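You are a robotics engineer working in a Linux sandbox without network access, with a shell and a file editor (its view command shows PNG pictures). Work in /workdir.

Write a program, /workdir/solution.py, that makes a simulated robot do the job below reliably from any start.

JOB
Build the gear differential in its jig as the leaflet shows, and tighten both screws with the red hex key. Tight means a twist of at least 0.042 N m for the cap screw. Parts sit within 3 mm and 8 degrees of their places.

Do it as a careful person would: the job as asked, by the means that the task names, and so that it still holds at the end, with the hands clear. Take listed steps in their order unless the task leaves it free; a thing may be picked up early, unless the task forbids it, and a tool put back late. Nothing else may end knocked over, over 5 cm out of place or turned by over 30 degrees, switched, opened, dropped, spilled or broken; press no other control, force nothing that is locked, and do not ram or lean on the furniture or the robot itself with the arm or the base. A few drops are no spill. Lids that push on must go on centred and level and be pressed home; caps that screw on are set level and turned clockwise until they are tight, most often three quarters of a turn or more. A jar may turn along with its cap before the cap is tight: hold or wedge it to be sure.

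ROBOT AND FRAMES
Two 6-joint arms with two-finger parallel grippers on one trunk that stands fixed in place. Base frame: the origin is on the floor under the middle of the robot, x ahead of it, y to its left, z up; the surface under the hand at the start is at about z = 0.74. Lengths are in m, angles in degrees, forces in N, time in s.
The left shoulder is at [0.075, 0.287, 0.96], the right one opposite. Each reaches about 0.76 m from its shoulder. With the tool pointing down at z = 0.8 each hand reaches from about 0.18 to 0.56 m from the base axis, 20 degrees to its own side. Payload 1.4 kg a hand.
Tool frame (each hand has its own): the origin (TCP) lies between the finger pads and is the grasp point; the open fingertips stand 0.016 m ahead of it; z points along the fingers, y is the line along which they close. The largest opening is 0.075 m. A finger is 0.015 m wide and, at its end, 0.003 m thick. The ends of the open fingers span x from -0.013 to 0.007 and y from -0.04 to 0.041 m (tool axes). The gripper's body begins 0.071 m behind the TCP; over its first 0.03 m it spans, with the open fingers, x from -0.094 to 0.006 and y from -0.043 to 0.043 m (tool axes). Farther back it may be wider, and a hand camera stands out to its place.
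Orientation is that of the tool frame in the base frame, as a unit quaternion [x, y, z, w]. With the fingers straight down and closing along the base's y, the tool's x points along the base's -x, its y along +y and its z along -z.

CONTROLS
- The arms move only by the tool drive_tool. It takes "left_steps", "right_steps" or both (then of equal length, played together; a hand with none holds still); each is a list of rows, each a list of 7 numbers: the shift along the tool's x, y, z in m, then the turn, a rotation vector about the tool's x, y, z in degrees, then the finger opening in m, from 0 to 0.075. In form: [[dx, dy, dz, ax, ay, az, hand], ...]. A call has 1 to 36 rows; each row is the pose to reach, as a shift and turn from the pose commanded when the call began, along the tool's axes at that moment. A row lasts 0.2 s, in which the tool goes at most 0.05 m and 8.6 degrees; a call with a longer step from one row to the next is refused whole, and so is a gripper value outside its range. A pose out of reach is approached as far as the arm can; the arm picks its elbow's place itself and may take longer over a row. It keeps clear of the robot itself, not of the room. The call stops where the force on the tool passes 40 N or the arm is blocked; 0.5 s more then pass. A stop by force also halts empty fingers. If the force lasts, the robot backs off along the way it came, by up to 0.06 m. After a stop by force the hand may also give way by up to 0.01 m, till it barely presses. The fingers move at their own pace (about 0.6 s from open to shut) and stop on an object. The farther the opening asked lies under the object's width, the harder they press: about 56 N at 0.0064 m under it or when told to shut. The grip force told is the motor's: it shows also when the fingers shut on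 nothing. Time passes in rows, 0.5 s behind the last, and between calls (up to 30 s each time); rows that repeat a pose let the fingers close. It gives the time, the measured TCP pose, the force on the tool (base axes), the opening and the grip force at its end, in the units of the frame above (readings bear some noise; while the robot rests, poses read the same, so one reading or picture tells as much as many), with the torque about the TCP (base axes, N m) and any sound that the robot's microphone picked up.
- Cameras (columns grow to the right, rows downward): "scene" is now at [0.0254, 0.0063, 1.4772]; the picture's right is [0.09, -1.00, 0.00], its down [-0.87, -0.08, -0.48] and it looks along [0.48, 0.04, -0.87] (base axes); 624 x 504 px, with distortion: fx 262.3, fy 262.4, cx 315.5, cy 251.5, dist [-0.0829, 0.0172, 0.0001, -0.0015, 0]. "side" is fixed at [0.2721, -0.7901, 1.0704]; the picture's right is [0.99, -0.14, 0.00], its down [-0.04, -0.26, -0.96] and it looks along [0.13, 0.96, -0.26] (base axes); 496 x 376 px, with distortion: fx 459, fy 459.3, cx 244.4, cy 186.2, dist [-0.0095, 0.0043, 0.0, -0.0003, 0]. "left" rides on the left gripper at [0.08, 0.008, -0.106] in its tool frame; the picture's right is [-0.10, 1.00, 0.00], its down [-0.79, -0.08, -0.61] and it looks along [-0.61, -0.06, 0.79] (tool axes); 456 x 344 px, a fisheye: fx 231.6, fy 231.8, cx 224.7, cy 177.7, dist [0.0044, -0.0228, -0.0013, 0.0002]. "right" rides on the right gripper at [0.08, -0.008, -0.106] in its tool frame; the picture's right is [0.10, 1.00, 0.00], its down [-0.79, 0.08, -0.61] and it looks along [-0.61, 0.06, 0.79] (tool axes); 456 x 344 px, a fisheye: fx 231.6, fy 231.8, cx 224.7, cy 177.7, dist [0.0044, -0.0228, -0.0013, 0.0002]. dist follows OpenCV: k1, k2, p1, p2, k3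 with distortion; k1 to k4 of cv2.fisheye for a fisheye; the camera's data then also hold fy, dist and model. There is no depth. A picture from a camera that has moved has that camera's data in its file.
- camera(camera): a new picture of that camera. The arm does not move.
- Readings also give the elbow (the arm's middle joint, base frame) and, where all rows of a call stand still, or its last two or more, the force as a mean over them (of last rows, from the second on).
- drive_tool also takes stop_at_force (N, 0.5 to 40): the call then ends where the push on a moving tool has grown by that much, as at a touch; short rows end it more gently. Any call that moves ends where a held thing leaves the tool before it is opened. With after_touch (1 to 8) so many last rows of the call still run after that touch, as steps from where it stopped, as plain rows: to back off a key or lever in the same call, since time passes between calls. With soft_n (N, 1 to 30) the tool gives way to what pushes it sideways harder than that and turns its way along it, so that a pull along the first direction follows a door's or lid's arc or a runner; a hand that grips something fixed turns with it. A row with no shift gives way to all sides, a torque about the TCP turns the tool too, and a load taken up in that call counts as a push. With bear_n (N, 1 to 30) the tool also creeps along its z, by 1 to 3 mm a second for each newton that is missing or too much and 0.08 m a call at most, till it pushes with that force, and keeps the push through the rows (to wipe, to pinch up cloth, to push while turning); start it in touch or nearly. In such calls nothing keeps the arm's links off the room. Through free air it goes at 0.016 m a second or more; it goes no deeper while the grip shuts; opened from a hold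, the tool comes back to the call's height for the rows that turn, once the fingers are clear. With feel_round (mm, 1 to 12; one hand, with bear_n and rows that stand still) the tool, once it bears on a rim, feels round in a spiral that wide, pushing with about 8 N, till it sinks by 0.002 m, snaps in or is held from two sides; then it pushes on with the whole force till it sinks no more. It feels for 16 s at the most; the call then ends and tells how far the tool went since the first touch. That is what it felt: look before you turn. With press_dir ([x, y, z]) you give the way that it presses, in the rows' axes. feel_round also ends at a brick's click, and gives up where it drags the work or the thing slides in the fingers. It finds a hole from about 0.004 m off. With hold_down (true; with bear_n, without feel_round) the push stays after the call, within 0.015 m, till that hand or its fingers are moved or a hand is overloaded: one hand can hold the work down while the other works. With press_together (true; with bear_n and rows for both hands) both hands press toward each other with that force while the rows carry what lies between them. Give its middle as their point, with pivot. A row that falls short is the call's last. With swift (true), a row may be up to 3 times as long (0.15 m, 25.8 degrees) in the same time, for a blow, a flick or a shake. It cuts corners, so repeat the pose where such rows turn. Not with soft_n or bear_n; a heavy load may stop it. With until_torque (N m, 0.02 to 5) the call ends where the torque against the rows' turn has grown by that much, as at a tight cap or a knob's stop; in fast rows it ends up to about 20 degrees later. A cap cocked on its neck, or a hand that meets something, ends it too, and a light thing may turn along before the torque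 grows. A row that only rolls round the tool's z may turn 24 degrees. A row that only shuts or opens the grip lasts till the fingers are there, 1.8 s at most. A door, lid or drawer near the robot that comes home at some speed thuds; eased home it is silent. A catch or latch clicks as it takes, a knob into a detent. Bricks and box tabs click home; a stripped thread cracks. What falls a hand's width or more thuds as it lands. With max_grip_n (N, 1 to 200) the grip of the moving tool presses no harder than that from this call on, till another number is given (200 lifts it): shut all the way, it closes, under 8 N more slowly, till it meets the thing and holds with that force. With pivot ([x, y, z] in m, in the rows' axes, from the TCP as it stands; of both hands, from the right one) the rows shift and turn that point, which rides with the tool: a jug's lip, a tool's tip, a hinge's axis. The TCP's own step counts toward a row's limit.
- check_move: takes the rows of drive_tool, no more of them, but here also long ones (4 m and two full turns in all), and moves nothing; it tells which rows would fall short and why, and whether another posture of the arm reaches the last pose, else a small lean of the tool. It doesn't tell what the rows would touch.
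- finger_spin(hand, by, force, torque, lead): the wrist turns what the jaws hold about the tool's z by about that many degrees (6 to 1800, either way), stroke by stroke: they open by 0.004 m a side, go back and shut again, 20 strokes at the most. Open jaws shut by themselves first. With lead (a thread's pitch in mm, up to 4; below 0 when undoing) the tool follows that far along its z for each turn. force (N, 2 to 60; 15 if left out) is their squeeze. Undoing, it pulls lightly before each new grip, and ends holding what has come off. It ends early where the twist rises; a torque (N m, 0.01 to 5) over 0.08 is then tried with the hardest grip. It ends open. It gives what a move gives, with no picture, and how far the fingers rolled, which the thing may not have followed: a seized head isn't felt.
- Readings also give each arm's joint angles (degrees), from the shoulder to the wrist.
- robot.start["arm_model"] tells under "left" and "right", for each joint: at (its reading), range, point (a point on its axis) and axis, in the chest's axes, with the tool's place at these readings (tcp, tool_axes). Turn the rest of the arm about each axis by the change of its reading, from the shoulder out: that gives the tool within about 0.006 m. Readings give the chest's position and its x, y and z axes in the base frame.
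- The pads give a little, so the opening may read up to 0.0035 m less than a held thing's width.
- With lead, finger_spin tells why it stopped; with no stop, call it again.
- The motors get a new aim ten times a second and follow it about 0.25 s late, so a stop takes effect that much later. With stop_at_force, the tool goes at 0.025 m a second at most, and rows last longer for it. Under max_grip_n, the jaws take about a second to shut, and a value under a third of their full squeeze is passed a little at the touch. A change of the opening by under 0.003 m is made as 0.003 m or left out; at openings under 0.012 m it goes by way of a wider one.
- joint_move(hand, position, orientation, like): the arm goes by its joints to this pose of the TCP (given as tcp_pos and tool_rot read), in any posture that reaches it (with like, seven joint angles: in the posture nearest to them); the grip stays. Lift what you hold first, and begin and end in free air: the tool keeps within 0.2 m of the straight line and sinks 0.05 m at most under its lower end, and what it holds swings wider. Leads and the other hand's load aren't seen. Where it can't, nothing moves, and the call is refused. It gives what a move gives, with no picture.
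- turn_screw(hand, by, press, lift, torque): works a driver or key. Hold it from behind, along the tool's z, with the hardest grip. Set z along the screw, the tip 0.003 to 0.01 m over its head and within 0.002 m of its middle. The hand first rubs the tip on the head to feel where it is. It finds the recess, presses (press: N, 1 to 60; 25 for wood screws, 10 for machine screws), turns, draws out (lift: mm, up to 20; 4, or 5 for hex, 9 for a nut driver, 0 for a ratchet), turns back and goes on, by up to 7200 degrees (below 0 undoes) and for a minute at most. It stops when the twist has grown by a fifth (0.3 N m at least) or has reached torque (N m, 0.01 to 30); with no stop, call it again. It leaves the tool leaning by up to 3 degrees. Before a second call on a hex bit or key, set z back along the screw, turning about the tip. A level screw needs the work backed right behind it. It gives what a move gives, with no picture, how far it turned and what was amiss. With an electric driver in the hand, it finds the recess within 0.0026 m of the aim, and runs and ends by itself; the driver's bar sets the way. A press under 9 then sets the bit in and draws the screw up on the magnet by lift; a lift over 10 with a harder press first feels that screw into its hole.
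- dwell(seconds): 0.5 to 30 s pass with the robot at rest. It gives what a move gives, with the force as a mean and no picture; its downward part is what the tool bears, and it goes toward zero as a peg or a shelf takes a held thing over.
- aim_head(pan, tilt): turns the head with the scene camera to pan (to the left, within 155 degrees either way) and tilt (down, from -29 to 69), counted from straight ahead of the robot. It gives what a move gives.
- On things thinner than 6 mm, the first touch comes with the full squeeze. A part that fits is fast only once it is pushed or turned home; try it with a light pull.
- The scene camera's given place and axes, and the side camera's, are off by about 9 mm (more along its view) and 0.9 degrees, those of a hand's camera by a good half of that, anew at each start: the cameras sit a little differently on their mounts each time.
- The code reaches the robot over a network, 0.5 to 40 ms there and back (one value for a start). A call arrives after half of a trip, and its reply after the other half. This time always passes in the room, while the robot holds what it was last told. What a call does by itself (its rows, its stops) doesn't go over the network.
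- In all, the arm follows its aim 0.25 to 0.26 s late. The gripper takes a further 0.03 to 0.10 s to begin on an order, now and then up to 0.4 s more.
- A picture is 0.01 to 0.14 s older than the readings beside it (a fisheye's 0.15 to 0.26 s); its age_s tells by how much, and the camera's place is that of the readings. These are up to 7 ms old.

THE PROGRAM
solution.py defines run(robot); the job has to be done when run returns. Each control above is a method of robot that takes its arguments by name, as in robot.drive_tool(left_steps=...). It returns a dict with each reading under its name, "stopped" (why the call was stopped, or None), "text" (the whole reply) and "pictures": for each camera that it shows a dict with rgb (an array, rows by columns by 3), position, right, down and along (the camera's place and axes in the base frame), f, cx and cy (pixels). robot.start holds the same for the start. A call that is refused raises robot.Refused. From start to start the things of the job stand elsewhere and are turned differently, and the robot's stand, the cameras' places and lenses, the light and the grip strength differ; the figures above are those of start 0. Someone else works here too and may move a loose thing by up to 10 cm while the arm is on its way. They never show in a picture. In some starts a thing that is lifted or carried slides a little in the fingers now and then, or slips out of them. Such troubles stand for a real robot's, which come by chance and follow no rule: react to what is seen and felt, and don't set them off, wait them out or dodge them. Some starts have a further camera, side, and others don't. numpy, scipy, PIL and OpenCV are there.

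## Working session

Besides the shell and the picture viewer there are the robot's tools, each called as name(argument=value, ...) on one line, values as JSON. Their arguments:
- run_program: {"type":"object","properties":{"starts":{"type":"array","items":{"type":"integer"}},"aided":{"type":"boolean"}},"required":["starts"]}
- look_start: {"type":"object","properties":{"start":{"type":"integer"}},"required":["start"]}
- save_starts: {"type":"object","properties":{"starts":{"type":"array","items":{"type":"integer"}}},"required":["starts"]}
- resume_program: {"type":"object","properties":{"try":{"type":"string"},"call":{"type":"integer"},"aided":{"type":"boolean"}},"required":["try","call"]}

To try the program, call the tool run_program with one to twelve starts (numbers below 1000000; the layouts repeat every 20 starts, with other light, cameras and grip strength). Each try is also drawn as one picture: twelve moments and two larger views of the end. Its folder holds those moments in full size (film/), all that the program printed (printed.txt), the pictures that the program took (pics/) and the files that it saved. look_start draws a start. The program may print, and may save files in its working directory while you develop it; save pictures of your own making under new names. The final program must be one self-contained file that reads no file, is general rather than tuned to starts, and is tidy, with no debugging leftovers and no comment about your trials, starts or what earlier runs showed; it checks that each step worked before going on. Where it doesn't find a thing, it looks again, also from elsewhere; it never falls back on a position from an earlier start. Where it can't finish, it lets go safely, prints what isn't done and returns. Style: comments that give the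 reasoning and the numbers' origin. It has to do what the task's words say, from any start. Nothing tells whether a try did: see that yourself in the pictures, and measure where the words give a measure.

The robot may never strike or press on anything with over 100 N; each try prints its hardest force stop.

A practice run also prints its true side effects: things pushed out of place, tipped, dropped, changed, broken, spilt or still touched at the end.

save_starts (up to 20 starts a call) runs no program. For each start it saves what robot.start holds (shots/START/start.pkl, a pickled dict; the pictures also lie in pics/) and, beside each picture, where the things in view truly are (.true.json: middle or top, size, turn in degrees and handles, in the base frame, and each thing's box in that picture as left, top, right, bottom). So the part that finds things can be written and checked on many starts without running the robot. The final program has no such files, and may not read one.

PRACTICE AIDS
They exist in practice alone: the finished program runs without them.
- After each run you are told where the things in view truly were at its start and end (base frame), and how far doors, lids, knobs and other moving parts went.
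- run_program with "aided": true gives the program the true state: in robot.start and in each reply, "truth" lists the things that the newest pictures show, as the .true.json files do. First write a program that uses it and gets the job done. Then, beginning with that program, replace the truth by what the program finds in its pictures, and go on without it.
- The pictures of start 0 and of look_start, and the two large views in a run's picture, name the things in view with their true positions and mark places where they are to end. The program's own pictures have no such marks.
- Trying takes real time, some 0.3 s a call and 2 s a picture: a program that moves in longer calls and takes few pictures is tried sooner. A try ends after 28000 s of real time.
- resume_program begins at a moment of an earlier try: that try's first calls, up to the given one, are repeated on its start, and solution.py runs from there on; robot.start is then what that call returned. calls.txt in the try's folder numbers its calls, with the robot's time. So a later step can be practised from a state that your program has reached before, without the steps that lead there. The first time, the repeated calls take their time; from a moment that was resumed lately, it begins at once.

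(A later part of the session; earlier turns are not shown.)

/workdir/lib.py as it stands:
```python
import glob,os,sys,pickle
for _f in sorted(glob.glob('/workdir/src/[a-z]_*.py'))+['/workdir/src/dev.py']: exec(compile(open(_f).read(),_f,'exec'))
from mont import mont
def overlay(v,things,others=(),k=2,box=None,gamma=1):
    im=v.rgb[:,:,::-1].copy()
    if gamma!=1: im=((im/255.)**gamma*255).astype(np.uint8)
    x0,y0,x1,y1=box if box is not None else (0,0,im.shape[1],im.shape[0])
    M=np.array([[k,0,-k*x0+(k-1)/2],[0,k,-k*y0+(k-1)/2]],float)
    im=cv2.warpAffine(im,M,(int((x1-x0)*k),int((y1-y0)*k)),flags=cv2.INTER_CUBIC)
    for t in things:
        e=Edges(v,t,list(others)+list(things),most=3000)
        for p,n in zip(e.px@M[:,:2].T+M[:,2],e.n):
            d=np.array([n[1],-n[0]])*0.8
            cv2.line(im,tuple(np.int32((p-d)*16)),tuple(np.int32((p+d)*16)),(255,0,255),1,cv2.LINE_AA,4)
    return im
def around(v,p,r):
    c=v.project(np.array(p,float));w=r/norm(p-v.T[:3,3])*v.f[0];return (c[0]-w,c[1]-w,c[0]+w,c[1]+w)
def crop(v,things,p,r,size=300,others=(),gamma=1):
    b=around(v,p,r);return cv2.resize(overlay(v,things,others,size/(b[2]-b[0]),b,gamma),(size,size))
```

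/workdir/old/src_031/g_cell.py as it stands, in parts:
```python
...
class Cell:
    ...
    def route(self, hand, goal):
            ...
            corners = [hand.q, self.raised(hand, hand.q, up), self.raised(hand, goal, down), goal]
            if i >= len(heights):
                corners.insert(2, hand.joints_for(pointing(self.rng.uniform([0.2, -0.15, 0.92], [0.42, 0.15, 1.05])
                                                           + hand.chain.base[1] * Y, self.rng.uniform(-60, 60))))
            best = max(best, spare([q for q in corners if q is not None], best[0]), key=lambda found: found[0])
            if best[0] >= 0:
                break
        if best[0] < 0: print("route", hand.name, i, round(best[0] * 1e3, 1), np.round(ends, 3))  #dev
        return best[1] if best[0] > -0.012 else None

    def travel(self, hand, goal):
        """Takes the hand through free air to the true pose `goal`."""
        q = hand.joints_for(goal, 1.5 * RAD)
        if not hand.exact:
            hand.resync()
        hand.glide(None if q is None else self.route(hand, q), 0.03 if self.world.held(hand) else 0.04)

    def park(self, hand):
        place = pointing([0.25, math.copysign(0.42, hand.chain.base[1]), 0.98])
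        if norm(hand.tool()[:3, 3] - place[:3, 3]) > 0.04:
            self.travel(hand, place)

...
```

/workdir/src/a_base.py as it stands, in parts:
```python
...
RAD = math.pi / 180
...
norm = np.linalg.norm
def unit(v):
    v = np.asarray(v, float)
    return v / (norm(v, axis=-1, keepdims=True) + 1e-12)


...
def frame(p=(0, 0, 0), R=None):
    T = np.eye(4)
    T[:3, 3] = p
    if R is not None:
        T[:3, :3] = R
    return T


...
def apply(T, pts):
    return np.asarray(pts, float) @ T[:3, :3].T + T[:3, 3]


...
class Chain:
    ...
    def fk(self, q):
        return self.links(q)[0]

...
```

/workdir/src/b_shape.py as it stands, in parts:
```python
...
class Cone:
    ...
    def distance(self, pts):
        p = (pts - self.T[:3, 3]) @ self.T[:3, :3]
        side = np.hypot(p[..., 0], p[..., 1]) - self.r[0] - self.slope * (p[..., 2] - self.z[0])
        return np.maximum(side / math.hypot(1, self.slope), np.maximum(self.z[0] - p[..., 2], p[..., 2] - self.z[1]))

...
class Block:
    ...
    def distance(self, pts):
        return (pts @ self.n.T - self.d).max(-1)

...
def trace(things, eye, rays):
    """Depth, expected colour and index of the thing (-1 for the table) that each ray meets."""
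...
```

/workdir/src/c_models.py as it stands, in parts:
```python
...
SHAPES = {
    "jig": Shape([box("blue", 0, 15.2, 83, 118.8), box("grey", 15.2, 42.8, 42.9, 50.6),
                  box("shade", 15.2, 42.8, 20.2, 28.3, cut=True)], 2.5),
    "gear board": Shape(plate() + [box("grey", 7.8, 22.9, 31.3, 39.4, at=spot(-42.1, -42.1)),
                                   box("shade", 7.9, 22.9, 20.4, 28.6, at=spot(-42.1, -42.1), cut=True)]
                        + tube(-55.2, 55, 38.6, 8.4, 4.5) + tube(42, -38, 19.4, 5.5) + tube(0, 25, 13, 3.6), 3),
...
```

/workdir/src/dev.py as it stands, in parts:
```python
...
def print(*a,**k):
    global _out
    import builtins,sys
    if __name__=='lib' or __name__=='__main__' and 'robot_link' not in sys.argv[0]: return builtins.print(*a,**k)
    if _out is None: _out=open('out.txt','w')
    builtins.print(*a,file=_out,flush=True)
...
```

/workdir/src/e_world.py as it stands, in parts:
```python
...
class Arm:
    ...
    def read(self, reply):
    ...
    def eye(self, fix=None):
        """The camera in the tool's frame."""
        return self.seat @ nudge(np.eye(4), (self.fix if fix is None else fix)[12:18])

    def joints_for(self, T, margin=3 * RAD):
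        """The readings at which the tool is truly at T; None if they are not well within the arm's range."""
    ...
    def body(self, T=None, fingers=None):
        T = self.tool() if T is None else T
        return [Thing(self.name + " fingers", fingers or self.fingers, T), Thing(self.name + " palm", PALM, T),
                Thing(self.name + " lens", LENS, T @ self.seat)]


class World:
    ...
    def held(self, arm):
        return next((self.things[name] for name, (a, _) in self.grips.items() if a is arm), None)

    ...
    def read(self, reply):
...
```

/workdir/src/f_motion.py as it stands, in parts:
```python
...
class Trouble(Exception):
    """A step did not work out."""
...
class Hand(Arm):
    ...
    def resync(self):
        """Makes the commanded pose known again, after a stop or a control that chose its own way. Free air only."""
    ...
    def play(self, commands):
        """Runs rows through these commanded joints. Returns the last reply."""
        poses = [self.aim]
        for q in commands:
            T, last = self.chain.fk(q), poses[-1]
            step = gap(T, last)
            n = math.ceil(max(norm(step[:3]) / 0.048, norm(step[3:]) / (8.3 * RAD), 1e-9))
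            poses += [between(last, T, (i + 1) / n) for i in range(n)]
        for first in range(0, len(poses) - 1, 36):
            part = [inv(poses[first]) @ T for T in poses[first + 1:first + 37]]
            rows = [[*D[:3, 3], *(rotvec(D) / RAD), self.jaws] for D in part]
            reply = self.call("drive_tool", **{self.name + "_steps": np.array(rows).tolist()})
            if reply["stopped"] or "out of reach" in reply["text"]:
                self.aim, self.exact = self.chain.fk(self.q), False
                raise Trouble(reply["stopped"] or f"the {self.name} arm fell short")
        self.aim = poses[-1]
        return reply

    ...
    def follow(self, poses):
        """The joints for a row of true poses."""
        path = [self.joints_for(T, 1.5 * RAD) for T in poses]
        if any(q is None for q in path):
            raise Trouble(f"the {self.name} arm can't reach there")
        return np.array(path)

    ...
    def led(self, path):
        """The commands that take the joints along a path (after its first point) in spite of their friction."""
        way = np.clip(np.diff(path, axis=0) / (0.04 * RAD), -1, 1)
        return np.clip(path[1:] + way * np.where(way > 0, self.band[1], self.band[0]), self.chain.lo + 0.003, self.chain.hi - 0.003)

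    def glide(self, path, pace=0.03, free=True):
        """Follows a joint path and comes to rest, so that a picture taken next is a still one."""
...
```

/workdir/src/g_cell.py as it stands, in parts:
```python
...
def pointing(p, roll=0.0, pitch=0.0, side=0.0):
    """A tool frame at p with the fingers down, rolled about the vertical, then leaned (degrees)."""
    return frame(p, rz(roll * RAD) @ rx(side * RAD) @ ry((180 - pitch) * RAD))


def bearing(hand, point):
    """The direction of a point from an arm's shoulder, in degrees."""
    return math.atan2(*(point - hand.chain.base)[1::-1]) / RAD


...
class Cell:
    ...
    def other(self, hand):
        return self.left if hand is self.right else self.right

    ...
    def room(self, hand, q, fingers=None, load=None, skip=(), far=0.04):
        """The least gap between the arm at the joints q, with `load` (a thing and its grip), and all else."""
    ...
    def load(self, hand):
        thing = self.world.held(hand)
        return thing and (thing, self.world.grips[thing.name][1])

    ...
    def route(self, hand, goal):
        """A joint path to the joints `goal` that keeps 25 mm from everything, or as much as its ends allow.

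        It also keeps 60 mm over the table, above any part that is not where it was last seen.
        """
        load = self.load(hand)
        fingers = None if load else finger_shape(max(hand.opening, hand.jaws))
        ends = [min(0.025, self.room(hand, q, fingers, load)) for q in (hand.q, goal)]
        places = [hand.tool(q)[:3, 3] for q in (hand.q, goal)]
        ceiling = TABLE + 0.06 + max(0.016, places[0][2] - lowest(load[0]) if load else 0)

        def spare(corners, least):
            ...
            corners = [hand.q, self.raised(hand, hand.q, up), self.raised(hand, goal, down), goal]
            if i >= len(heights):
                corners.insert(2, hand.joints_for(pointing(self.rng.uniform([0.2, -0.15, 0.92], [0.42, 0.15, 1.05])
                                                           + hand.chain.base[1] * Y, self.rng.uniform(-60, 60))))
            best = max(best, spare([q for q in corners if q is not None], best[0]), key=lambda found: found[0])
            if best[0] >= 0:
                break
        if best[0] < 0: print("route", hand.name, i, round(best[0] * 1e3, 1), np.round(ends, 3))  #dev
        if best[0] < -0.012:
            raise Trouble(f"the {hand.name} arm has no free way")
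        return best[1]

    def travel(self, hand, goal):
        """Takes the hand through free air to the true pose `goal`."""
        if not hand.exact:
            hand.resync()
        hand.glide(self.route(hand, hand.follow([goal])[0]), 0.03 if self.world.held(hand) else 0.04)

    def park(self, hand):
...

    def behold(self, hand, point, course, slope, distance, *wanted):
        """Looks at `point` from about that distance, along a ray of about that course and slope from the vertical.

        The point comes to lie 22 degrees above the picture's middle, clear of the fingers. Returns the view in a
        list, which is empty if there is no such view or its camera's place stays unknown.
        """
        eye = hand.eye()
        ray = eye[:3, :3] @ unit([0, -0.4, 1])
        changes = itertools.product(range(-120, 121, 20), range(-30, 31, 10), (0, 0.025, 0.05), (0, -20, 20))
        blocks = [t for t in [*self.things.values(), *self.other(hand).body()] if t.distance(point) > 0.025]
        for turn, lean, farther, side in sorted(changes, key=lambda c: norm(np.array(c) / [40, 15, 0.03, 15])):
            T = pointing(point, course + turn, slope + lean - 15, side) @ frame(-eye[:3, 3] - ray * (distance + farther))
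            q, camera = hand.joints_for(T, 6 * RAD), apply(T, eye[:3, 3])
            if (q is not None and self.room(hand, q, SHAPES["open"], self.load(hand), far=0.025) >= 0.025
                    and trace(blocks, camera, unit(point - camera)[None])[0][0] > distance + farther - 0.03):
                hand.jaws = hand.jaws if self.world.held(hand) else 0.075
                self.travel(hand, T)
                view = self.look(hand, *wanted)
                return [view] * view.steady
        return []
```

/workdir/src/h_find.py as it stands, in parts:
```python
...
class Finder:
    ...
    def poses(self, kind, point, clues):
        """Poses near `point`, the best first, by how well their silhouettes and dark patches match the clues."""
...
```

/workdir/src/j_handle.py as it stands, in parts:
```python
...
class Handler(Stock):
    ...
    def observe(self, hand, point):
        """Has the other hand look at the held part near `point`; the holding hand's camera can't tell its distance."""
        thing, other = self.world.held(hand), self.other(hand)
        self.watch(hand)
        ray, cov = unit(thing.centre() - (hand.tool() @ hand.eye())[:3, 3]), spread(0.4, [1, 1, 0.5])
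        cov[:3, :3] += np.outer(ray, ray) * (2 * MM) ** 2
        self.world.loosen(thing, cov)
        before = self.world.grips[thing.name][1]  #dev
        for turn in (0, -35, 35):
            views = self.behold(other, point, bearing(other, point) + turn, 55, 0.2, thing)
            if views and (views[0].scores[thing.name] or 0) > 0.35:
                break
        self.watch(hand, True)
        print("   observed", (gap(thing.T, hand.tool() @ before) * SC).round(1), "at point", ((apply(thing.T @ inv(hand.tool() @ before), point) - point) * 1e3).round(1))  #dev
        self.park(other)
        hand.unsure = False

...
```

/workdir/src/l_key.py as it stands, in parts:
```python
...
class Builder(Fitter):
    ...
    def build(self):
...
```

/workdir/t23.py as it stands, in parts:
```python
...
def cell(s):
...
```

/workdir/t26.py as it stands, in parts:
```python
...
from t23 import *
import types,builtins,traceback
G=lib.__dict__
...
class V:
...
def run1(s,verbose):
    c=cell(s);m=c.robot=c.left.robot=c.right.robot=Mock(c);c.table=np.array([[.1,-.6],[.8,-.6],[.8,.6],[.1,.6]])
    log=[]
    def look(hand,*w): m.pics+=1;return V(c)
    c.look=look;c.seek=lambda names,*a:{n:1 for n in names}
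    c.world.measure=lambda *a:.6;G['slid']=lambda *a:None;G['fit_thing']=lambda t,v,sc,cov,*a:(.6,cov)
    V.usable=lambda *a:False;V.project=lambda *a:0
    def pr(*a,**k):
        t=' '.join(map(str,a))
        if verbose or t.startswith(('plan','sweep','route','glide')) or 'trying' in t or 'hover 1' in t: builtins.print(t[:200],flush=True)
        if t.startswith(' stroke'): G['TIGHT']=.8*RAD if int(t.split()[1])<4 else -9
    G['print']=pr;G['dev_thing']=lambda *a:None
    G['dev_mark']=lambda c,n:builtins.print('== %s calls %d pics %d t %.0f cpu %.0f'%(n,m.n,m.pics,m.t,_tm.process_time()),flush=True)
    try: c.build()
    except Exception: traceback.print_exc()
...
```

```bash
cd /workdir && sed -i 's/^import types,builtins,traceback/import types,builtins,traceback,time as _tm/' t26.py; (timeout 550 python3 t26.py 1 > /tmp/m1.txt 2>&1 &  timeout 550 python3 t26.py 2 > /tmp/m2.txt 2>&1; wait); cat /tmp/m1.txt /tmp/m2.txt
```

```text
#### layout 1
plan case left 0.11 [-45.  23. 127.  30.   0.   9.] [-44.  47.  77.  55.   0.   1.] 0.07 lean 0 [ 0. -0.  8.] to [355.  20. 768.] tilt 0
== case calls 25 pics 14 t 51 cpu 2
plan lower sun left 0.54 [ 15.  33. 110.  37.   0.   2.] [-44.  46.  75.  59.   0.   1.] 0.044 lean 0 [ 0.   0.  11.5] to [355.  20. 782.] tilt 0
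== lower sun calls 49 pics 28 t 103 cpu 3
plan cross left 1.2 [-23.  62.  59.  63.  -1.  13.] [-44.  46.  75.  58.   0.   1.] 0.044 lean 0 [-0.   0.  13.8] to [355.  20. 806.] tilt 0
== cross calls 84 pics 42 t 165 cpu 5
plan upper sun left 0.09 [-2. 38. 99. 42.  0. -2.] [-44.  45.  73.  62.  -0.   1.] 0.024 lean 0 [-0. -0.  8.] to [355.  20. 843.] tilt 0
== upper sun calls 107 pics 56 t 213 cpu 6
plan gasket right 1.41 [ 36.  28. 121.  30.  -0. -14.] [47. 53. 62. 64.  0.  2.] 0.07 lean 0 [ 0.  -0.  13.5] to [355.  20. 810.] tilt 0
== gasket calls 134 pics 70 t 272 cpu 10
plan ring right 0.47 [23. 58. 67. 55. -0. -4.] [44. 51. 63. 65.  0. 29.] 0.035 lean 0 [ 0.  0. 11.] to [355.  20. 808.] tilt 0
== ring calls 174 pics 86 t 343 cpu 13
plan first screw right 0.63 [ 28.  38. 102.  40.   0.   8.] [ 53.  55.  56.  68.  -0. -37.] 0.023 lean 0 [ 0.  0. 13.] to [355.  42. 806.] tilt 0
== first screw calls 196 pics 100 t 400 cpu 16
plan second screw right 1.37 [  1.  17. 137.  26.   0.  56.] [39. 36. 90. 54.  0. 99.] 0.023 lean 0 [ 0. -0. 13.] to [355.  -2. 806.] tilt 0
== second screw calls 226 pics 114 t 467 cpu 18
plan key right 2.28 [ 17.  24. 109.  45.  -5. -78.] [ 17.  24. 108.  47.  -5. -78.] 0.029 lean 5 [ 0.  0. -4.] to [ 398. -229.  758.] tilt 0
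sweep first screw right 115 345
route left 47 -48.6 [0.025 0.025]
the left arm has no free way; trying again
sweep first screw right 115 345
route left 47 -57.6 [0.025 0.025]
the left arm has no free way; trying again
sweep first screw right 115 345
route left 47 -57.1 [0.025 0.025]
the left arm has no free way; trying again
sweep first screw right 115 345
route left 47 -54.4 [0.025 0.025]
the left arm has no free way; trying again
sweep first screw right 115 345
route left 47 -54.8 [0.025 0.025]
the left arm has no free way; trying again
Traceback (most recent call last):
  File "/workdir/t26.py", line 51, in run1
    try: c.build()
         ~~~~~~~^^
  File "/workdir/src/l_key.py", line 173, in build
    self.attempt(*step)
    ~~~~~~~~~~~~^^^^^^^
  File "/workdir/src/l_key.py", line 162, in attempt
    raise Trouble("five attempts failed")
lib.Trouble: five attempts failed
#### layout 2
plan case left 0.22 [-14.  10. 147.  23.   0.  59.] [-47.  56.  61.  63.  -0. -17.] 0.07 lean 0 [0. 0. 8.] to [355. -30. 768.] tilt 0
route left 47 -0.9 [0.025 0.017]
== case calls 22 pics 14 t 59 cpu 9
plan lower sun left 0.57 [ -8.  27. 117.  36.  -0.   6.] [-48.  55.  57.  66.  -0.  -3.] 0.044 lean 0 [ 0.   0.  11.5] to [355. -30. 782.] tilt 0
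== lower sun calls 63 pics 28 t 129 cpu 11
plan cross left 1.24 [-14.  46.  91.  50.   8. -57.] [-48.  55.  58.  66.  -0.  -3.] 0.044 lean 0 [-0.   0.  13.8] to [355. -30. 806.] tilt 0
route left 47 -1.0 [0.025 0.025]
== cross calls 85 pics 42 t 187 cpu 15
plan upper sun left 0.16 [-13.  38.  99.  42.   0.   2.] [-48.  55.  55.  70.  -0.  -3.] 0.024 lean 0 [0. 0. 8.] to [355. -30. 843.] tilt 0
== upper sun calls 106 pics 56 t 232 cpu 16
plan gasket right 1.35 [ 23.  28. 122.  30.   0.  -9.] [41. 44. 78. 57.  0. 11.] 0.07 lean 0 [ 0.  -0.  13.5] to [355. -30. 810.] tilt 0
== gasket calls 136 pics 70 t 293 cpu 19
plan ring right 0.44 [15. 47. 87. 47. -0.  2.] [ 44.  43.  77.  59.  -0. -16.] 0.035 lean 0 [ 0. -0. 11.] to [355. -30. 808.] tilt 0
== ring calls 176 pics 86 t 366 cpu 21
plan first screw right 0.65 [-12.  22. 130.  28.  -0.  48.] [ 49.  44.  75.  60.  -0. -41.] 0.023 lean 0 [ 0.  0. 13.] to [355.  -8. 806.] tilt 0
== first screw calls 203 pics 100 t 434 cpu 25
route right 47 -0.1 [0.025 0.025]
plan second screw right 1.45 [27. 42. 98. 40. -0. -3.] [33. 30. 99. 50.  0. 93.] 0.023 lean 0 [ 0. -0. 13.] to [355. -52. 806.] tilt 0
== second screw calls 222 pics 114 t 485 cpu 31
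plan key right 2.03 [ -6.  27. 105.  46.  -0.  82.] [ -6.  26. 104.  49.   0.  82.] 0.029 lean 0 [-0.  0. -4.] to [ 419. -292.  758.] tilt 0
sweep first screw right 110 340
route left 47 -49.0 [0.025 0.025]
the left arm has no free way; trying again
sweep first screw right 110 340
route left 47 -39.9 [0.025 0.025]
the left arm has no free way; trying again
sweep first screw right 110 340
route left 47 -36.5 [0.025 0.025]
the left arm has no free way; trying again
sweep first screw right 110 340
route left 47 -48.3 [0.025 0.025]
the left arm has no free way; trying again
sweep first screw right 110 340
route left 47 -52.4 [0.025 0.025]
the left arm has no free way; trying again
Traceback (most recent call last):
  File "/workdir/t26.py", line 51, in run1
    try: c.build()
         ~~~~~~~^^
  File "/workdir/src/l_key.py", line 173, in build
    self.attempt(*step)
    ~~~~~~~~~~~~^^^^^^^
  File "/workdir/src/l_key.py", line 162, in attempt
    raise Trouble("five attempts failed")
lib.Trouble: five attempts failed
```

```bash
cd /workdir && cat > /tmp/p.py <<'EOF'
import re
s=open('/workdir/t26.py').read()
s=s.replace("    try: c.build()","""    _b=c.behold
    def behold(hand,point,course,slope,d,*w):
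        try: return _b(hand,point,course,slope,d,*w)
        finally:
            if slope>50: builtins.print('behold',hand.name,round(course),(hand.q/RAD).round(),(c.other(hand).q/RAD).round(),getattr(c,'dbg',0))
    c.behold=behold
    try: c.build()""")
open('/workdir/t26.py','w').write(s)
s=open('/workdir/src/g_cell.py').read()
s=s.replace("                hand.jaws = hand.jaws if self.world.held(hand) else 0.075\n","                hand.jaws = hand.jaws if self.world.held(hand) else 0.075\n                self.dbg = turn, lean, farther, side, (q / RAD).round()  #dev\n")
open('/workdir/src/g_cell.py','w').write(s)
EOF
python3 /tmp/p.py; (timeout 550 python3 t26.py 1 > /tmp/m1.txt 2>&1 &  timeout 550 python3 t26.py 2 > /tmp/m2.txt 2>&1; wait); grep -h behold /tmp/m1.txt /tmp/m2.txt | grep -v File
```

```text
behold left -41 [ 27.  -2. 106.  75.   0.  27.] [49. 51. 46. 78. -0. -1.] (20, 30, 0.05, 0, array([-73., -26., 166., -20., -48., -24.]))
behold left -41 [ 27.  -2. 106.  75.   0.  27.] [49. 51. 46. 78. -0. -1.] (20, 30, 0.05, 0, array([-73., -26., 166., -20., -48., -24.]))
behold left -41 [ 27.  -2. 106.  75.   0.  27.] [49. 51. 46. 78. -0. -1.] (20, 30, 0.05, 0, array([-73., -26., 166., -20., -48., -24.]))
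behold left -41 [ 27.  -2. 106.  75.   0.  27.] [49. 51. 46. 78. -0. -1.] (20, 30, 0.05, 0, array([-73., -26., 166., -20., -48., -24.]))
behold left -41 [ 27.  -2. 106.  75.   0.  27.] [49. 51. 46. 78. -0. -1.] (20, 30, 0.05, 0, array([-73., -26., 166., -20., -48., -24.]))
behold left -46 [ 27.  -2. 106.  75.   0.  27.] [45. 45. 56. 78.  0. -0.] (20, 30, 0.05, 0, array([-73., -15., 162., -30., -44., -20.]))
behold left -46 [ 27.  -2. 106.  75.   0.  27.] [45. 45. 56. 78. -0. -0.] (20, 30, 0.05, 0, array([-73., -15., 162., -30., -44., -20.]))
behold left -46 [ 27.  -2. 106.  75.   0.  27.] [45. 45. 56. 78. -0. -0.] (20, 30, 0.05, 0, array([-73., -15., 162., -30., -44., -20.]))
behold left -46 [ 27.  -2. 106.  75.   0.  27.] [45. 45. 56. 78. -0. -0.] (20, 30, 0.05, 0, array([-73., -15., 162., -30., -44., -20.]))
behold left -46 [ 27.  -2. 106.  75.   0.  27.] [45. 45. 56. 78. -0. -0.] (20, 30, 0.05, 0, array([-73., -15., 162., -30., -44., -20.]))
```

```bash
cd /workdir && cat > /tmp/p.py <<'EOF'
s=open('/workdir/src/g_cell.py').read()
a=s.index("        changes = itertools.product(range(-120")
s=s[:a]+'''        changes = itertools.product(range(-120, 121, 20), range(-30, 31, 10), (0, 0.025, 0.05, 0.09), (0, -20, 20))
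        blocks = [t for t in [*self.things.values(), *self.other(hand).body()] if t.distance(point) > 0.025]
        refusals = 0
        for turn, lean, farther, side in sorted(changes, key=lambda c: norm(np.array(c) / [40, 15, 0.03, 15])):
            T = pointing(point, course + turn, slope + lean - 15, side) @ frame(-eye[:3, 3] - ray * (distance + farther))
            q, camera = hand.joints_for(T, 6 * RAD), apply(T, eye[:3, 3])
            if (q is not None and refusals < 3 and q[3] > 0
                    and self.room(hand, q, SHAPES["open"], self.load(hand), far=0.025) >= 0.025
                    and trace(blocks, camera, unit(point - camera)[None])[0][0] > distance + farther - 0.03):
                hand.jaws = hand.jaws if self.world.held(hand) else 0.075
                self.dbg = turn, lean, farther, side, (q / RAD).round()  #dev
                if not self.travel(hand, T, False):
                    refusals += 1
                    continue
                view = self.look(hand, *wanted)
                return [view] * view.steady
        return []
'''
s=s.replace('''        if best[0] < -0.012:
            raise Trouble(f"the {hand.name} arm has no free way")
        return best[1]

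    def travel(self, hand, goal):
        """Takes the hand through free air to the true pose `goal`."""
        if not hand.exact:
            hand.resync()
        hand.glide(self.route(hand, hand.follow([goal])[0]), 0.03 if self.world.held(hand) else 0.04)
''','''        return best[1] if best[0] > -0.012 else None

    def travel(self, hand, goal, must=True):
        """Takes the hand through free air to the true pose `goal`. Returns whether there was a way."""
        if not hand.exact:
            hand.resync()
        path = self.route(hand, hand.follow([goal])[0])
        if path:
            hand.glide(path, 0.03 if self.world.held(hand) else 0.04)
        elif must:
            raise Trouble(f"the {hand.name} arm has no free way")
        return bool(path)
''')
s=s.replace('''        """A joint path to the joints `goal` that keeps 25 mm from everything, or as much as its ends allow.

''','''        """A joint path to the joints `goal` that keeps 25 mm from everything, or as much as its ends allow; or None.

''')
open('/workdir/src/g_cell.py','w').write(s)
s=open('/workdir/src/j_handle.py').read()
s=s.replace("bearing(other, point) + turn, 55, 0.2, thing)","bearing(other, point) + turn, 55, 0.24, thing)")
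open('/workdir/src/j_handle.py','w').write(s)
EOF
python3 /tmp/p.py; (timeout 550 python3 t26.py 1 > /tmp/m1.txt 2>&1 &  timeout 550 python3 t26.py 2 > /tmp/m2.txt 2>&1; wait); tail -n +17 /tmp/m1.txt; tail -n +20 /tmp/m2.txt
```

```text
== second screw calls 226 pics 114 t 467 cpu 16
plan key right 2.28 [ 17.  24. 109.  45.  -5. -78.] [ 17.  24. 108.  47.  -5. -78.] 0.029 lean 5 [ 0.  0. -4.] to [ 398. -229.  758.] tilt 0
sweep first screw right 115 345
route left 47 -1.6 [0.025 0.025]
behold left -41 [ -7. -35. 152.  16.  45.  35.] [49. 51. 46. 78. -0. -1.] (-20, 20, 0.05, 0, array([ -7., -35., 152.,  16.,  45.,  35.]))
route left 47 -16.4 [0.006 0.025]
route left 47 -14.7 [0.006 0.025]
route left 47 -42.1 [0.006 0.025]
behold left -41 [ 27.  -2. 106.  75.   0.  27.] [ 53.  44.  57.  76.  -5. -72.] (40, 10, 0.09, -20, array([-80., -34., 145.,  36., -45., -74.]))
route left 47 -50.7 [0.006 0.025]
behold left -76 [ 27.  -2. 106.  75.   0.  27.] [ 53.  44.  57.  76.  -5. -72.] (60, 20, 0.09, 0, array([-91., -27., 149.,  33., -57., -61.]))
route left 47 -32.6 [0.006 0.025]
behold left -6 [ 27.  -2. 106.  75.   0.  27.] [ 53.  44.  57.  76.  -5. -72.] (0, 20, 0.09, -20, array([-92., -33., 155.,  31., -59., -82.]))
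route left 47 -42.2 [0.025 0.025]
route left 47 -54.4 [0.025 0.025]
behold left -41 [ -8. -33. 141.  35.  38.  41.] [ 52.  47.  52.  77.  -4. -53.] (-20, 10, 0.09, 0, array([ -8., -33., 141.,  35.,  38.,  41.]))
behold left -41 [ 27.  -2. 106.  75.   0.  27.] [ 53.  42.  61.  76.  -5. -93.] (-20, 10, 0.09, 0, array([ -8., -33., 141.,  35.,  38.,  41.]))
behold left -76 [ 27.  -2. 106.  75.   0.  27.] [ 53.  42.  61.  76.  -5. -93.] (-20, 10, 0.09, 0, array([ -8., -33., 141.,  35.,  38.,  41.]))
route left 47 -14.0 [0.006 0.025]
route left 47 -12.9 [0.006 0.025]
behold left -6 [ 27.  -2. 106.  75.   0.  27.] [ 53.  42.  61.  76.  -5. -93.] (-80, 10, 0.09, 20, array([  1., -24., 139.,  41.,  49.,  86.]))
the first screw does not get tight; trying again
sweep first screw right 115 345
behold left -41 [ -7. -35. 152.  16.  45.  35.] [49. 51. 46. 78. -0. -1.] (-20, 20, 0.05, 0, array([ -7., -35., 152.,  16.,  45.,  35.]))
route left 47 -17.0 [0.006 0.025]
route left 47 -13.6 [0.006 0.025]
route left 47 -48.7 [0.006 0.025]
behold left -41 [ 27.  -2. 106.  75.   0.  27.] [ 53.  44.  57.  76.  -5. -72.] (40, 10, 0.09, -20, array([-80., -34., 145.,  36., -45., -74.]))
route left 47 -53.6 [0.006 0.025]
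behold left -76 [ 27.  -2. 106.  75.   0.  27.] [ 53.  44.  57.  76.  -5. -72.] (60, 20, 0.09, 0, array([-91., -27., 149.,  33., -57., -61.]))
route left 47 -44.4 [0.006 0.025]
behold left -6 [ 27.  -2. 106.  75.   0.  27.] [ 53.  44.  57.  76.  -5. -72.] (0, 20, 0.09, -20, array([-92., -33., 155.,  31., -59., -82.]))
route left 47 -43.0 [0.025 0.025]
route left 47 -47.4 [0.025 0.025]
behold left -41 [ -8. -33. 141.  35.  38.  41.] [ 52.  47.  52.  77.  -4. -53.] (-20, 10, 0.09, 0, array([ -8., -33., 141.,  35.,  38.,  41.]))
behold left -41 [ 27.  -2. 106.  75.  -0.  27.] [ 53.  42.  61.  76.  -5. -93.] (-20, 10, 0.09, 0, array([ -8., -33., 141.,  35.,  38.,  41.]))
behold left -76 [ 27.  -2. 106.  75.  -0.  27.] [ 53.  42.  61.  76.  -5. -93.] (-20, 10, 0.09, 0, array([ -8., -33., 141.,  35.,  38.,  41.]))
route left 47 -13.3 [0.006 0.025]
route left 47 -12.8 [0.006 0.025]
behold left -6 [ 27.  -2. 106.  75.  -0.  27.] [ 53.  42.  61.  76.  -5. -93.] (-80, 10, 0.09, 20, array([  1., -24., 139.,  41.,  49.,  86.]))
the first screw does not get tight; trying again
sweep first screw right 115 345
route left 47 -1.7 [0.025 0.025]
behold left -41 [ -7. -35. 152.  16.  45.  35.] [49. 51. 46. 78. -0. -1.] (-20, 20, 0.05, 0, array([ -7., -35., 152.,  16.,  45.,  35.]))
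route left 47 -0.5 [0.025 0.025]
route left 47 -11.9 [0.006 0.025]
behold left -41 [ -8. -33. 141.  35.  38.  41.] [ 53.  44.  57.  76.  -5. -72.] (-20, 10, 0.09, 0, array([ -8., -33., 141.,  35.,  38.,  41.]))
route left 47 -15.8 [0.025 0.006]
the left arm has no free way; trying again
sweep first screw right 115 345
route left 47 -13.8 [0.016 0.025]
the left arm has no free way; trying again
sweep first screw right 115 345
route left 47 -13.8 [0.016 0.025]
the left arm has no free way; trying again
Traceback (most recent call last):
  File "/workdir/t26.py", line 57, in run1
    try: c.build()
         ~~~~~~~^^
  File "/workdir/src/l_key.py", line 173, in build
    self.attempt(*step)
    ~~~~~~~~~~~~^^^^^^^
  File "/workdir/src/l_key.py", line 162, in attempt
    raise Trouble("five attempts failed")
lib.Trouble: five attempts failed
== second screw calls 222 pics 114 t 485 cpu 28
plan key right 2.03 [ -6.  27. 105.  46.  -0.  82.] [ -6.  26. 104.  49.   0.  82.] 0.029 lean 0 [-0.  0. -4.] to [ 419. -292.  758.] tilt 0
sweep first screw right 110 340
route left 47 -6.5 [0.025 0.025]
behold left -46 [-46. -41. 159.   2.   0.  -0.] [45. 45. 56. 78.  0. -0.] (0, 20, 0.05, 0, array([-46., -41., 159.,   2.,  -0.,  -0.]))
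route left 47 -6.2 [0.025 0.025]
behold left -46 [ -0.  26. 113.  50.  72.  78.] [ 50.  36.  72.  72.  -0. -69.] (-40, 30, 0.05, -20, array([ -0.,  26., 113.,  50.,  72.,  78.]))
behold left -46 [-11.  28.  95.  65.  60. 100.] [  50.   29.   82.   68.   -0. -109.] (-60, 20, 0.025, 0, array([-11.,  28.,  95.,  65.,  60., 100.]))
behold left -46 [ -7.  30.  91.  73.  59. 108.] [ 51.  33.  77.  69.  -0. -89.] (-60, 20, 0.05, 0, array([ -7.,  30.,  91.,  73.,  59., 108.]))
the first screw does not get tight; trying again
sweep first screw right 110 340
route left 47 -6.5 [0.025 0.025]
behold left -46 [-46. -41. 159.   2.   0.  -0.] [45. 45. 56. 78. -0. -0.] (0, 20, 0.05, 0, array([-46., -41., 159.,   2.,  -0.,  -0.]))
route left 47 -6.2 [0.025 0.025]
behold left -46 [ -0.  26. 113.  50.  72.  78.] [ 50.  36.  72.  72.  -0. -69.] (-40, 30, 0.05, -20, array([ -0.,  26., 113.,  50.,  72.,  78.]))
behold left -46 [-11.  28.  95.  65.  60. 100.] [  50.   29.   82.   68.   -0. -109.] (-60, 20, 0.025, 0, array([-11.,  28.,  95.,  65.,  60., 100.]))
behold left -46 [ -7.  30.  91.  73.  59. 108.] [ 51.  33.  77.  69.  -0. -89.] (-60, 20, 0.05, 0, array([ -7.,  30.,  91.,  73.,  59., 108.]))
the first screw does not get tight; trying again
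sweep first screw right 110 340
route left 47 -5.6 [0.025 0.025]
behold left -46 [-46. -41. 159.   2.   0.  -0.] [45. 45. 56. 78. -0. -0.] (0, 20, 0.05, 0, array([-46., -41., 159.,   2.,  -0.,  -0.]))
route left 47 -6.2 [0.025 0.025]
behold left -46 [ -0.  26. 113.  50.  72.  78.] [ 50.  36.  72.  72.  -0. -69.] (-40, 30, 0.05, -20, array([ -0.,  26., 113.,  50.,  72.,  78.]))
behold left -46 [-11.  28.  95.  65.  60. 100.] [  50.   29.   82.   68.   -0. -109.] (-60, 20, 0.025, 0, array([-11.,  28.,  95.,  65.,  60., 100.]))
behold left -46 [ -7.  30.  91.  73.  59. 108.] [ 51.  33.  77.  69.  -0. -89.] (-60, 20, 0.05, 0, array([ -7.,  30.,  91.,  73.,  59., 108.]))
the first screw does not get tight; trying again
sweep first screw right 110 340
route left 47 -4.3 [0.025 0.025]
behold left -46 [-46. -41. 159.   2.   0.  -0.] [45. 45. 56. 78. -0. -0.] (0, 20, 0.05, 0, array([-46., -41., 159.,   2.,  -0.,  -0.]))
route left 47 -3.5 [0.025 0.025]
behold left -46 [ -0.  26. 113.  50.  72.  78.] [ 50.  36.  72.  72.  -0. -69.] (-40, 30, 0.05, -20, array([ -0.,  26., 113.,  50.,  72.,  78.]))
behold left -46 [-11.  28.  95.  65.  60. 100.] [  50.   29.   82.   68.   -0. -109.] (-60, 20, 0.025, 0, array([-11.,  28.,  95.,  65.,  60., 100.]))
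behold left -46 [ -7.  30.  91.  73.  59. 108.] [ 51.  33.  77.  69.  -0. -89.] (-60, 20, 0.05, 0, array([ -7.,  30.,  91.,  73.,  59., 108.]))
the first screw does not get tight; trying again
sweep first screw right 110 340
route left 47 -6.5 [0.025 0.025]
behold left -46 [-46. -41. 159.   2.   0.  -0.] [45. 45. 56. 78. -0. -0.] (0, 20, 0.05, 0, array([-46., -41., 159.,   2.,  -0.,  -0.]))
route left 47 -4.9 [0.025 0.025]
behold left -46 [ -0.  26. 113.  50.  72.  78.] [ 50.  36.  72.  72.  -0. -69.] (-40, 30, 0.05, -20, array([ -0.,  26., 113.,  50.,  72.,  78.]))
behold left -46 [-11.  28.  95.  65.  60. 100.] [  50.   29.   82.   68.   -0. -109.] (-60, 20, 0.025, 0, array([-11.,  28.,  95.,  65.,  60., 100.]))
behold left -46 [ -7.  30.  91.  73.  59. 108.] [ 51.  33.  77.  69.  -0. -89.] (-60, 20, 0.05, 0, array([ -7.,  30.,  91.,  73.,  59., 108.]))
the first screw does not get tight; trying again
Traceback (most recent call last):
  File "/workdir/t26.py", line 57, in run1
    try: c.build()
         ~~~~~~~^^
  File "/workdir/src/l_key.py", line 173, in build
    self.attempt(*step)
    ~~~~~~~~~~~~^^^^^^^
  File "/workdir/src/l_key.py", line 162, in attempt
    raise Trouble("five attempts failed")
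lib.Trouble: five attempts failed
```

```bash
cd /workdir && cat > /tmp/p.py <<'EOF'
s=open('/workdir/src/g_cell.py').read()
s=s.replace("distance, *wanted):\n        \"\"\"Looks at `point`","distance, *wanted, across=0.0):\n        \"\"\"Looks at `point`")
s=s.replace('''        The point comes to lie 22 degrees above the picture's middle, clear of the fingers. Returns the view in a
        list, which is empty if there is no such view or its camera's place stays unknown.
''','''        The point comes to lie 22 degrees above the picture's middle, clear of the fingers; `across` is the tangent
        of an angle by which it, and the ray, go to the side. Returns the view in a list, which is empty if there is
        no such view or its camera's place stays unknown.
''')
s=s.replace("unit([0, -0.4, 1])","unit([across, -0.4, 1])")
open('/workdir/src/g_cell.py','w').write(s)
s=open('/workdir/src/j_handle.py').read()
s=s.replace('''        for turn in (0, -35, 35):
            views = self.behold(other, point, bearing(other, point) + turn, 55, 0.24, thing)
''','''        # Hands get closest side by side, so the part is viewed near the picture's edge.
        for course, slope in ((0, 20), (25, 35), (-25, 35)):
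            views = self.behold(other, point, course, slope, 0.26, thing, across=-math.copysign(0.9, other.chain.base[1]))
''')
open('/workdir/src/j_handle.py','w').write(s)
s=open('/workdir/t26.py').read()
s=s.replace("def behold(hand,point,course,slope,d,*w):","def behold(hand,point,course,slope,d,*w,**k):").replace("_b(hand,point,course,slope,d,*w)","_b(hand,point,course,slope,d,*w,**k)").replace("if slope>50:","if k:")
s=s.replace("    log=[]\n","    G['Hand'].STIFFNESS=1e9;G['SOCKET']=-.003\n")
open('/workdir/t26.py','w').write(s)
EOF
python3 /tmp/p.py; (timeout 550 python3 t26.py 1 > /tmp/m1.txt 2>&1 &  timeout 550 python3 t26.py 2 > /tmp/m2.txt 2>&1; wait); tail -n +17 /tmp/m1.txt|head -40; tail -n +20 /tmp/m2.txt|head -40
```

```text
== second screw calls 226 pics 114 t 466 cpu 14
plan key right 2.28 [ 17.  24. 109.  45.  -5. -78.] [ 17.  24. 108.  47.  -5. -78.] 0.029 lean 5 [ 0.  0. -4.] to [ 398. -229.  758.] tilt 0
sweep first screw right 115 345
route left 47 -0.4 [0.025 0.025]
behold left 0 [ -9. -19. 145.  34.   9. -52.] [49. 51. 46. 78. -0. -1.] (40, 0, 0, -20, array([ -9., -19., 145.,  34.,   9., -52.]))
route left 47 -2.0 [0.025 0.025]
== first screw tight calls 327 pics 144 t 643 cpu 17
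sweep second screw right 110 340
behold left 0 [-16.  -9. 137.  27.   7. -40.] [45. 40. 64. 70.  0.  0.] (20, 10, 0, -20, array([-16.,  -9., 137.,  27.,   7., -40.]))
== second screw tight calls 385 pics 163 t 766 cpu 19
== key back calls 397 pics 168 t 794 cpu 19
plan bearing right 1.3 [ 31.  15. 141.  23.  -0. -79.] [47. 53. 60. 66.  0.  2.] 0.048 lean 0 [-0.   0.  12.5] to [355.  20. 818.] tilt 0
== bearing calls 420 pics 182 t 848 cpu 21
plan cup left 0.62 [-23.  21. 133.  26.  -0. -20.] [-44.  44.  72.  63.   0.   1.] 0.032 lean 0 [-0. -0. 10.] to [355.  20. 829.] tilt 0
== cup calls 446 pics 196 t 907 cpu 23
== second screw calls 222 pics 114 t 484 cpu 19
plan key right 2.03 [ -6.  27. 105.  46.  -0.  82.] [ -6.  26. 104.  49.   0.  82.] 0.029 lean 0 [-0.  0. -4.] to [ 419. -292.  758.] tilt 0
sweep first screw right 110 340
behold left 0 [-10.  41.  70.  67.  21.   8.] [45. 45. 56. 78.  0. -0.] (-20, 0, 0.025, -20, array([-10.,  41.,  70.,  67.,  21.,   8.]))
== first screw tight calls 351 pics 142 t 699 cpu 21
sweep second screw right 100 340
behold left 0 [-27.  -5. 134.  26.   2. -50.] [40. 36. 71. 72. -0.  0.] (20, 10, 0, -20, array([-27.,  -5., 134.,  26.,   2., -50.]))
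the right arm fell short; trying again
sweep second screw right 100 340
behold left 0 [-27.  -5. 134.  26.   2. -50.] [40. 36. 71. 72. -0.  0.] (20, 10, 0, -20, array([-27.,  -5., 134.,  26.,   2., -50.]))
== second screw tight calls 490 pics 166 t 923 cpu 23
== key back calls 515 pics 171 t 967 cpu 24
plan bearing right 1.19 [  5.  23. 129.  28.  -0.   5.] [43. 44. 77. 59. -0. -2.] 0.048 lean 0 [ 0.   0.  12.5] to [355. -30. 818.] tilt 0
== bearing calls 538 pics 185 t 1016 cpu 25
plan cup left 10.65 [-32.  24. 134.  26.  -2. -23.] [-66.  53.  77.  49.  -0.  -6.] 0.032 lean 90 [ 0.  -0.  12.4] to [214. -70. 748.] tilt 90
route left 47 -3.9 [0.025 0.025]
route right 47 -4.1 [0.025 0.025]
route right 47 -13.6 [0.025 0.025]
route right 47 -5.3 [0.025 0.025]
plan cup right 5.92 [ 37.  21. 142.  10. -41. -81.] [ 63.  59.  83.  72.  10. -14.] 0.032 lean 50 [ 3.   0.  12.4] to [220. -77. 742.] tilt 15
route right 47 -4.8 [0.025 0.022]
route right 47 -4.0 [0.025 0.025]
route right 47 -14.1 [0.025 0.025]
route right 47 -9.4 [0.025 0.025]
plan cup right 0.78 [ 54.  18. 139.  10.  -7. -26.] [43. 43. 75. 62. -0. -2.] 0.032 lean 0 [-0.  0. 10.] to [355. -30. 829.] tilt 0
== cup calls 606 pics 221 t 1170 cpu 41
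```

```bash
cd /workdir && cat > /tmp/p.py <<'EOF'
s=open('/workdir/src/f_motion.py').read()
s=s.replace("T, last = self.chain.fk(q), poses[-1]","T, last = self.chain.fk(np.clip(q, self.chain.lo + 0.003, self.chain.hi - 0.003)), poses[-1]")
s=s.replace("        return np.clip(path[1:] + way * np.where(way > 0, self.band[1], self.band[0]), self.chain.lo + 0.003, self.chain.hi - 0.003)","        return path[1:] + way * np.where(way > 0, self.band[1], self.band[0])")
open('/workdir/src/f_motion.py','w').write(s)
s=open('/workdir/t26.py').read()
s=s.replace("    c=cell(s);","    c=cell(s)\n    if len(c.things)<14: return builtins.print('incomplete',len(c.things))\n    ")
open('/workdir/t26.py','w').write(s)
EOF
python3 /tmp/p.py; (timeout 570 python3 t26.py 0 2 3 4 5 6 7 8 9 > /tmp/m1.txt 2>&1 &  timeout 570 python3 t26.py 10 11 12 13 14 15 16 17 18 19 > /tmp/m2.txt 2>&1; wait); cat /tmp/m1.txt /tmp/m2.txt | grep -E "^####|trying|Error|Trouble|incomplete|== cup|sweep|plan key|plan .* ([4-9]|[0-9][0-9])\.[0-9]+ \[" | cut -c1-170
```

```text
#### layout 0
plan key right 2.26 [ 19.  24. 110.  44.  -5. -71.] [ 19.  23. 109.  46.  -5. -71.] 0.029 lean 5 [ 0.  0. -4.] to [ 389. -219.  758.] tilt 0
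sweep first screw right 115 345
sweep second screw right 110 340
== cup calls 467 pics 196 t 932 cpu 28
#### layout 2
plan key right 2.03 [ -6.  27. 105.  46.  -0.  82.] [ -6.  26. 104.  49.   0.  82.] 0.029 lean 0 [-0.  0. -4.] to [ 419. -292.  758.] tilt 0
sweep first screw right 110 340
sweep second screw right 100 340
plan cup left 10.65 [-32.  24. 134.  26.  -2. -23.] [-66.  53.  77.  49.  -0.  -6.] 0.032 lean 90 [ 0.  -0.  12.4] to [214. -70. 748.] tilt 90
plan cup right 5.92 [ 37.  21. 142.  10. -41. -81.] [ 63.  59.  83.  72.  10. -14.] 0.032 lean 50 [ 3.   0.  12.4] to [220. -77. 742.] tilt 15
== cup calls 600 pics 216 t 1157 cpu 72
#### layout 3
plan key right 2.01 [ 11.  28. 105.  47.   0. -74.] [ 11.  27. 104.  49.  -0. -74.] 0.029 lean 0 [-0.  0. -4.] to [ 413. -273.  758.] tilt 0
sweep first screw right 290 520
sweep second screw right 280 520
== cup calls 572 pics 193 t 1063 cpu 99
#### layout 4
plan key right 5.76 [ -2.  56.  55.  69. -25. -92.] [ -2.  55.  54.  71. -25. -92.] 0.029 lean 25 [ 0.  0. -4.] to [ 546. -291.  758.] tilt 0
sweep first screw right 350 440
sweep second screw right 320 460
plan cup left 10.92 [-16.  38. 107.  32.  -7.  -8.] [-64.  46.  91.  42.   0.  -4.] 0.032 lean 90 [ 0.  -0.  12.4] to [214. -30. 748.] tilt 90
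plan cup right 5.72 [ 41.  26. 138.   5. -45. -75.] [53. 62. 74. 74. -6. 11.] 0.032 lean 45 [ 3.   0.  12.4] to [222. -38. 742.] tilt 15
== cup calls 513 pics 227 t 1037 cpu 132
#### layout 5
incomplete 13
#### layout 6
no grip on the first screw; trying again
no grip on the first screw; trying again
no grip on the first screw; trying again
no grip on the first screw; trying again
no grip on the first screw; trying again
    raise Trouble("five attempts failed")
lib.Trouble: five attempts failed
#### layout 7
plan key right 2.28 [ 13.  31.  99.  48.  -5. -77.] [ 13.  30.  98.  50.  -5. -77.] 0.029 lean 5 [ 0.  0. -4.] to [ 433. -241.  758.] tilt 0
sweep first screw right 295 525
sweep second screw right 290 520
== cup calls 453 pics 196 t 936 cpu 251
#### layout 8
incomplete 12
#### layout 9
plan cross left 4.55 [ 5. 67. 51. 60. 28. 42.] [-71.  34. 123. -18.  -7.  -9.] 0.044 lean 40 [-3.   0.  14.7] to [ 220. -120.  747.] tilt 0
plan key left 6.48 [-36.  62.  60.   6.  39.  27.] [-36.  61.  59.   7.  38.  27.] 0.029 lean 60 [ 0.  0. -4.] to [ 521. -141.  758.] tilt 0
sweep first screw left 75 240
sweep second screw left 70 235
== cup calls 402 pics 205 t 886 cpu 274
#### layout 10
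plan key right 2.96 [ 14.  36.  89.  51. -10. -75.] [ 14.  36.  88.  53. -10. -75.] 0.029 lean 10 [ 0.  0. -4.] to [ 461. -215.  758.] tilt 0
sweep first screw right 160 290
sweep second screw right 110 335
the second screw does not get tight; trying again
sweep second screw right 110 335
the second screw does not get tight; trying again
sweep second screw right 110 335
the second screw does not get tight; trying again
sweep second screw right 110 335
the second screw does not get tight; trying again
sweep second screw right 110 335
the second screw does not get tight; trying again
    raise Trouble("five attempts failed")
lib.Trouble: five attempts failed
#### layout 11
plan key right 2.04 [  8.  28. 105.  47.   0. -83.] [  8.  27. 103.  49.  -0. -83.] 0.029 lean 0 [-0.  0. -4.] to [ 423. -291.  758.] tilt 0
sweep first screw right 290 520
sweep second screw right 285 520
plan cup right 10.45 [ 60.  63.  58.  59.   6. -32.] [ 57.  28. 124.  27.  -0. -23.] 0.032 lean 90 [ 0.   0.  12.4] to [222. -69. 748.] tilt 90
plan cup right 6.46 [ 39.  20. 169. -50. -30. -30.] [ 63.  60.  82.  72.  10. -14.] 0.032 lean 40 [ 3.5 -0.  14.2] to [220. -79. 741.] tilt 5
== cup calls 588 pics 215 t 1115 cpu 95
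#### layout 12
plan cross left 6.32 [-24.  47.  95.  -1.  22.   3.] [-49.  33. 123. -38.  -3.  -2.] 0.044 lean 60 [ 3.5  0.  15.3] to [405. -80. 806.] tilt 0
plan key right 2.02 [-12.  36.  91.  52.  -0.  78.] [-12.  36.  89.  54.   0.  78.] 0.029 lean 0 [-0.  0. -4.] to [ 460. -338.  758.] tilt 0
sweep first screw right 100 330
sweep second screw right 90 325
== cup calls 517 pics 194 t 1006 cpu 120
#### layout 13
incomplete 13
#### layout 14
incomplete 12
#### layout 15
plan lower sun left 4.0 [ 30.  40. 125.  30.  34. -53.] [-49.  25. 115.   4.  -2.  -3.] 0.044 lean 35 [ 3.   0.  13.3] to [355. -30. 782.] tilt 0
plan key right 2.04 [  9.  28. 105.  47.  -0. -83.] [  9.  27. 104.  49.  -0. -83.] 0.029 lean 0 [-0.  0. -4.] to [ 421. -285.  758.] tilt 0
sweep first screw right 290 520
sweep second screw right 285 515
== cup calls 621 pics 205 t 1162 cpu 157
#### layout 16
incomplete 13
#### layout 17
plan key right 2.27 [ 15.  27. 105.  45.  -5. -76.] [ 15.  26. 104.  48.  -5. -76.] 0.029 lean 5 [ 0.  0. -4.] to [ 410. -238.  758.] tilt 0
sweep first screw right 295 525
sweep second screw right 290 520
== cup calls 406 pics 196 t 874 cpu 197
#### layout 18
plan cross left 4.36 [-18.  66.  52.  35.  -2.  13.] [-36.  57.  56.  41.   4.   8.] 0.044 lean 25 [ 3.   0.  14.7] to [505. -30. 806.] tilt 0
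plan key right 5.08 [ -4.  48.  72.  63. -35. -96.] [ -4.  47.  71.  65. -35. -96.] 0.029 lean 35 [ 0.  0. -4.] to [ 512. -273.  758.] tilt 0
sweep first screw right 150 275
sweep second screw right 135 285
== cup calls 416 pics 205 t 871 cpu 219
#### layout 19
plan key right 3.21 [ 21.  22. 112.  40. -14. -67.] [ 21.  21. 111.  42. -14. -67.] 0.029 lean 15 [ 0.  0. -4.] to [ 380. -177.  758.] tilt 0
sweep first screw right 160 305
sweep second screw right 125 335
plan cup right 9.03 [ 65.  45. 111. -26.   4. -17.] [ -1.  67.  68.  54. -40.  75.] 0.025 lean 40 [ 3.5  0.  14.2] to [ 500. -160.  740.] tilt 0
the right arm has no free way; trying again
plan cup left 10.23 [-25.  23. 133.  25.  -8. -98.] [-57.  28. 125.  22.   0.   3.] 0.032 lean 80 [ 0. -0. 10.] to [225.  51. 748.] tilt 85
plan cup left 5.64 [-54.  19. 167. -51.   4.   4.] [-77.  57.  92.  63. -26.  36.] 0.032 lean 40 [-0.   0.  12.4] to [220.  60. 740.] tilt 0
== cup calls 478 pics 219 t 1014 cpu 275
```

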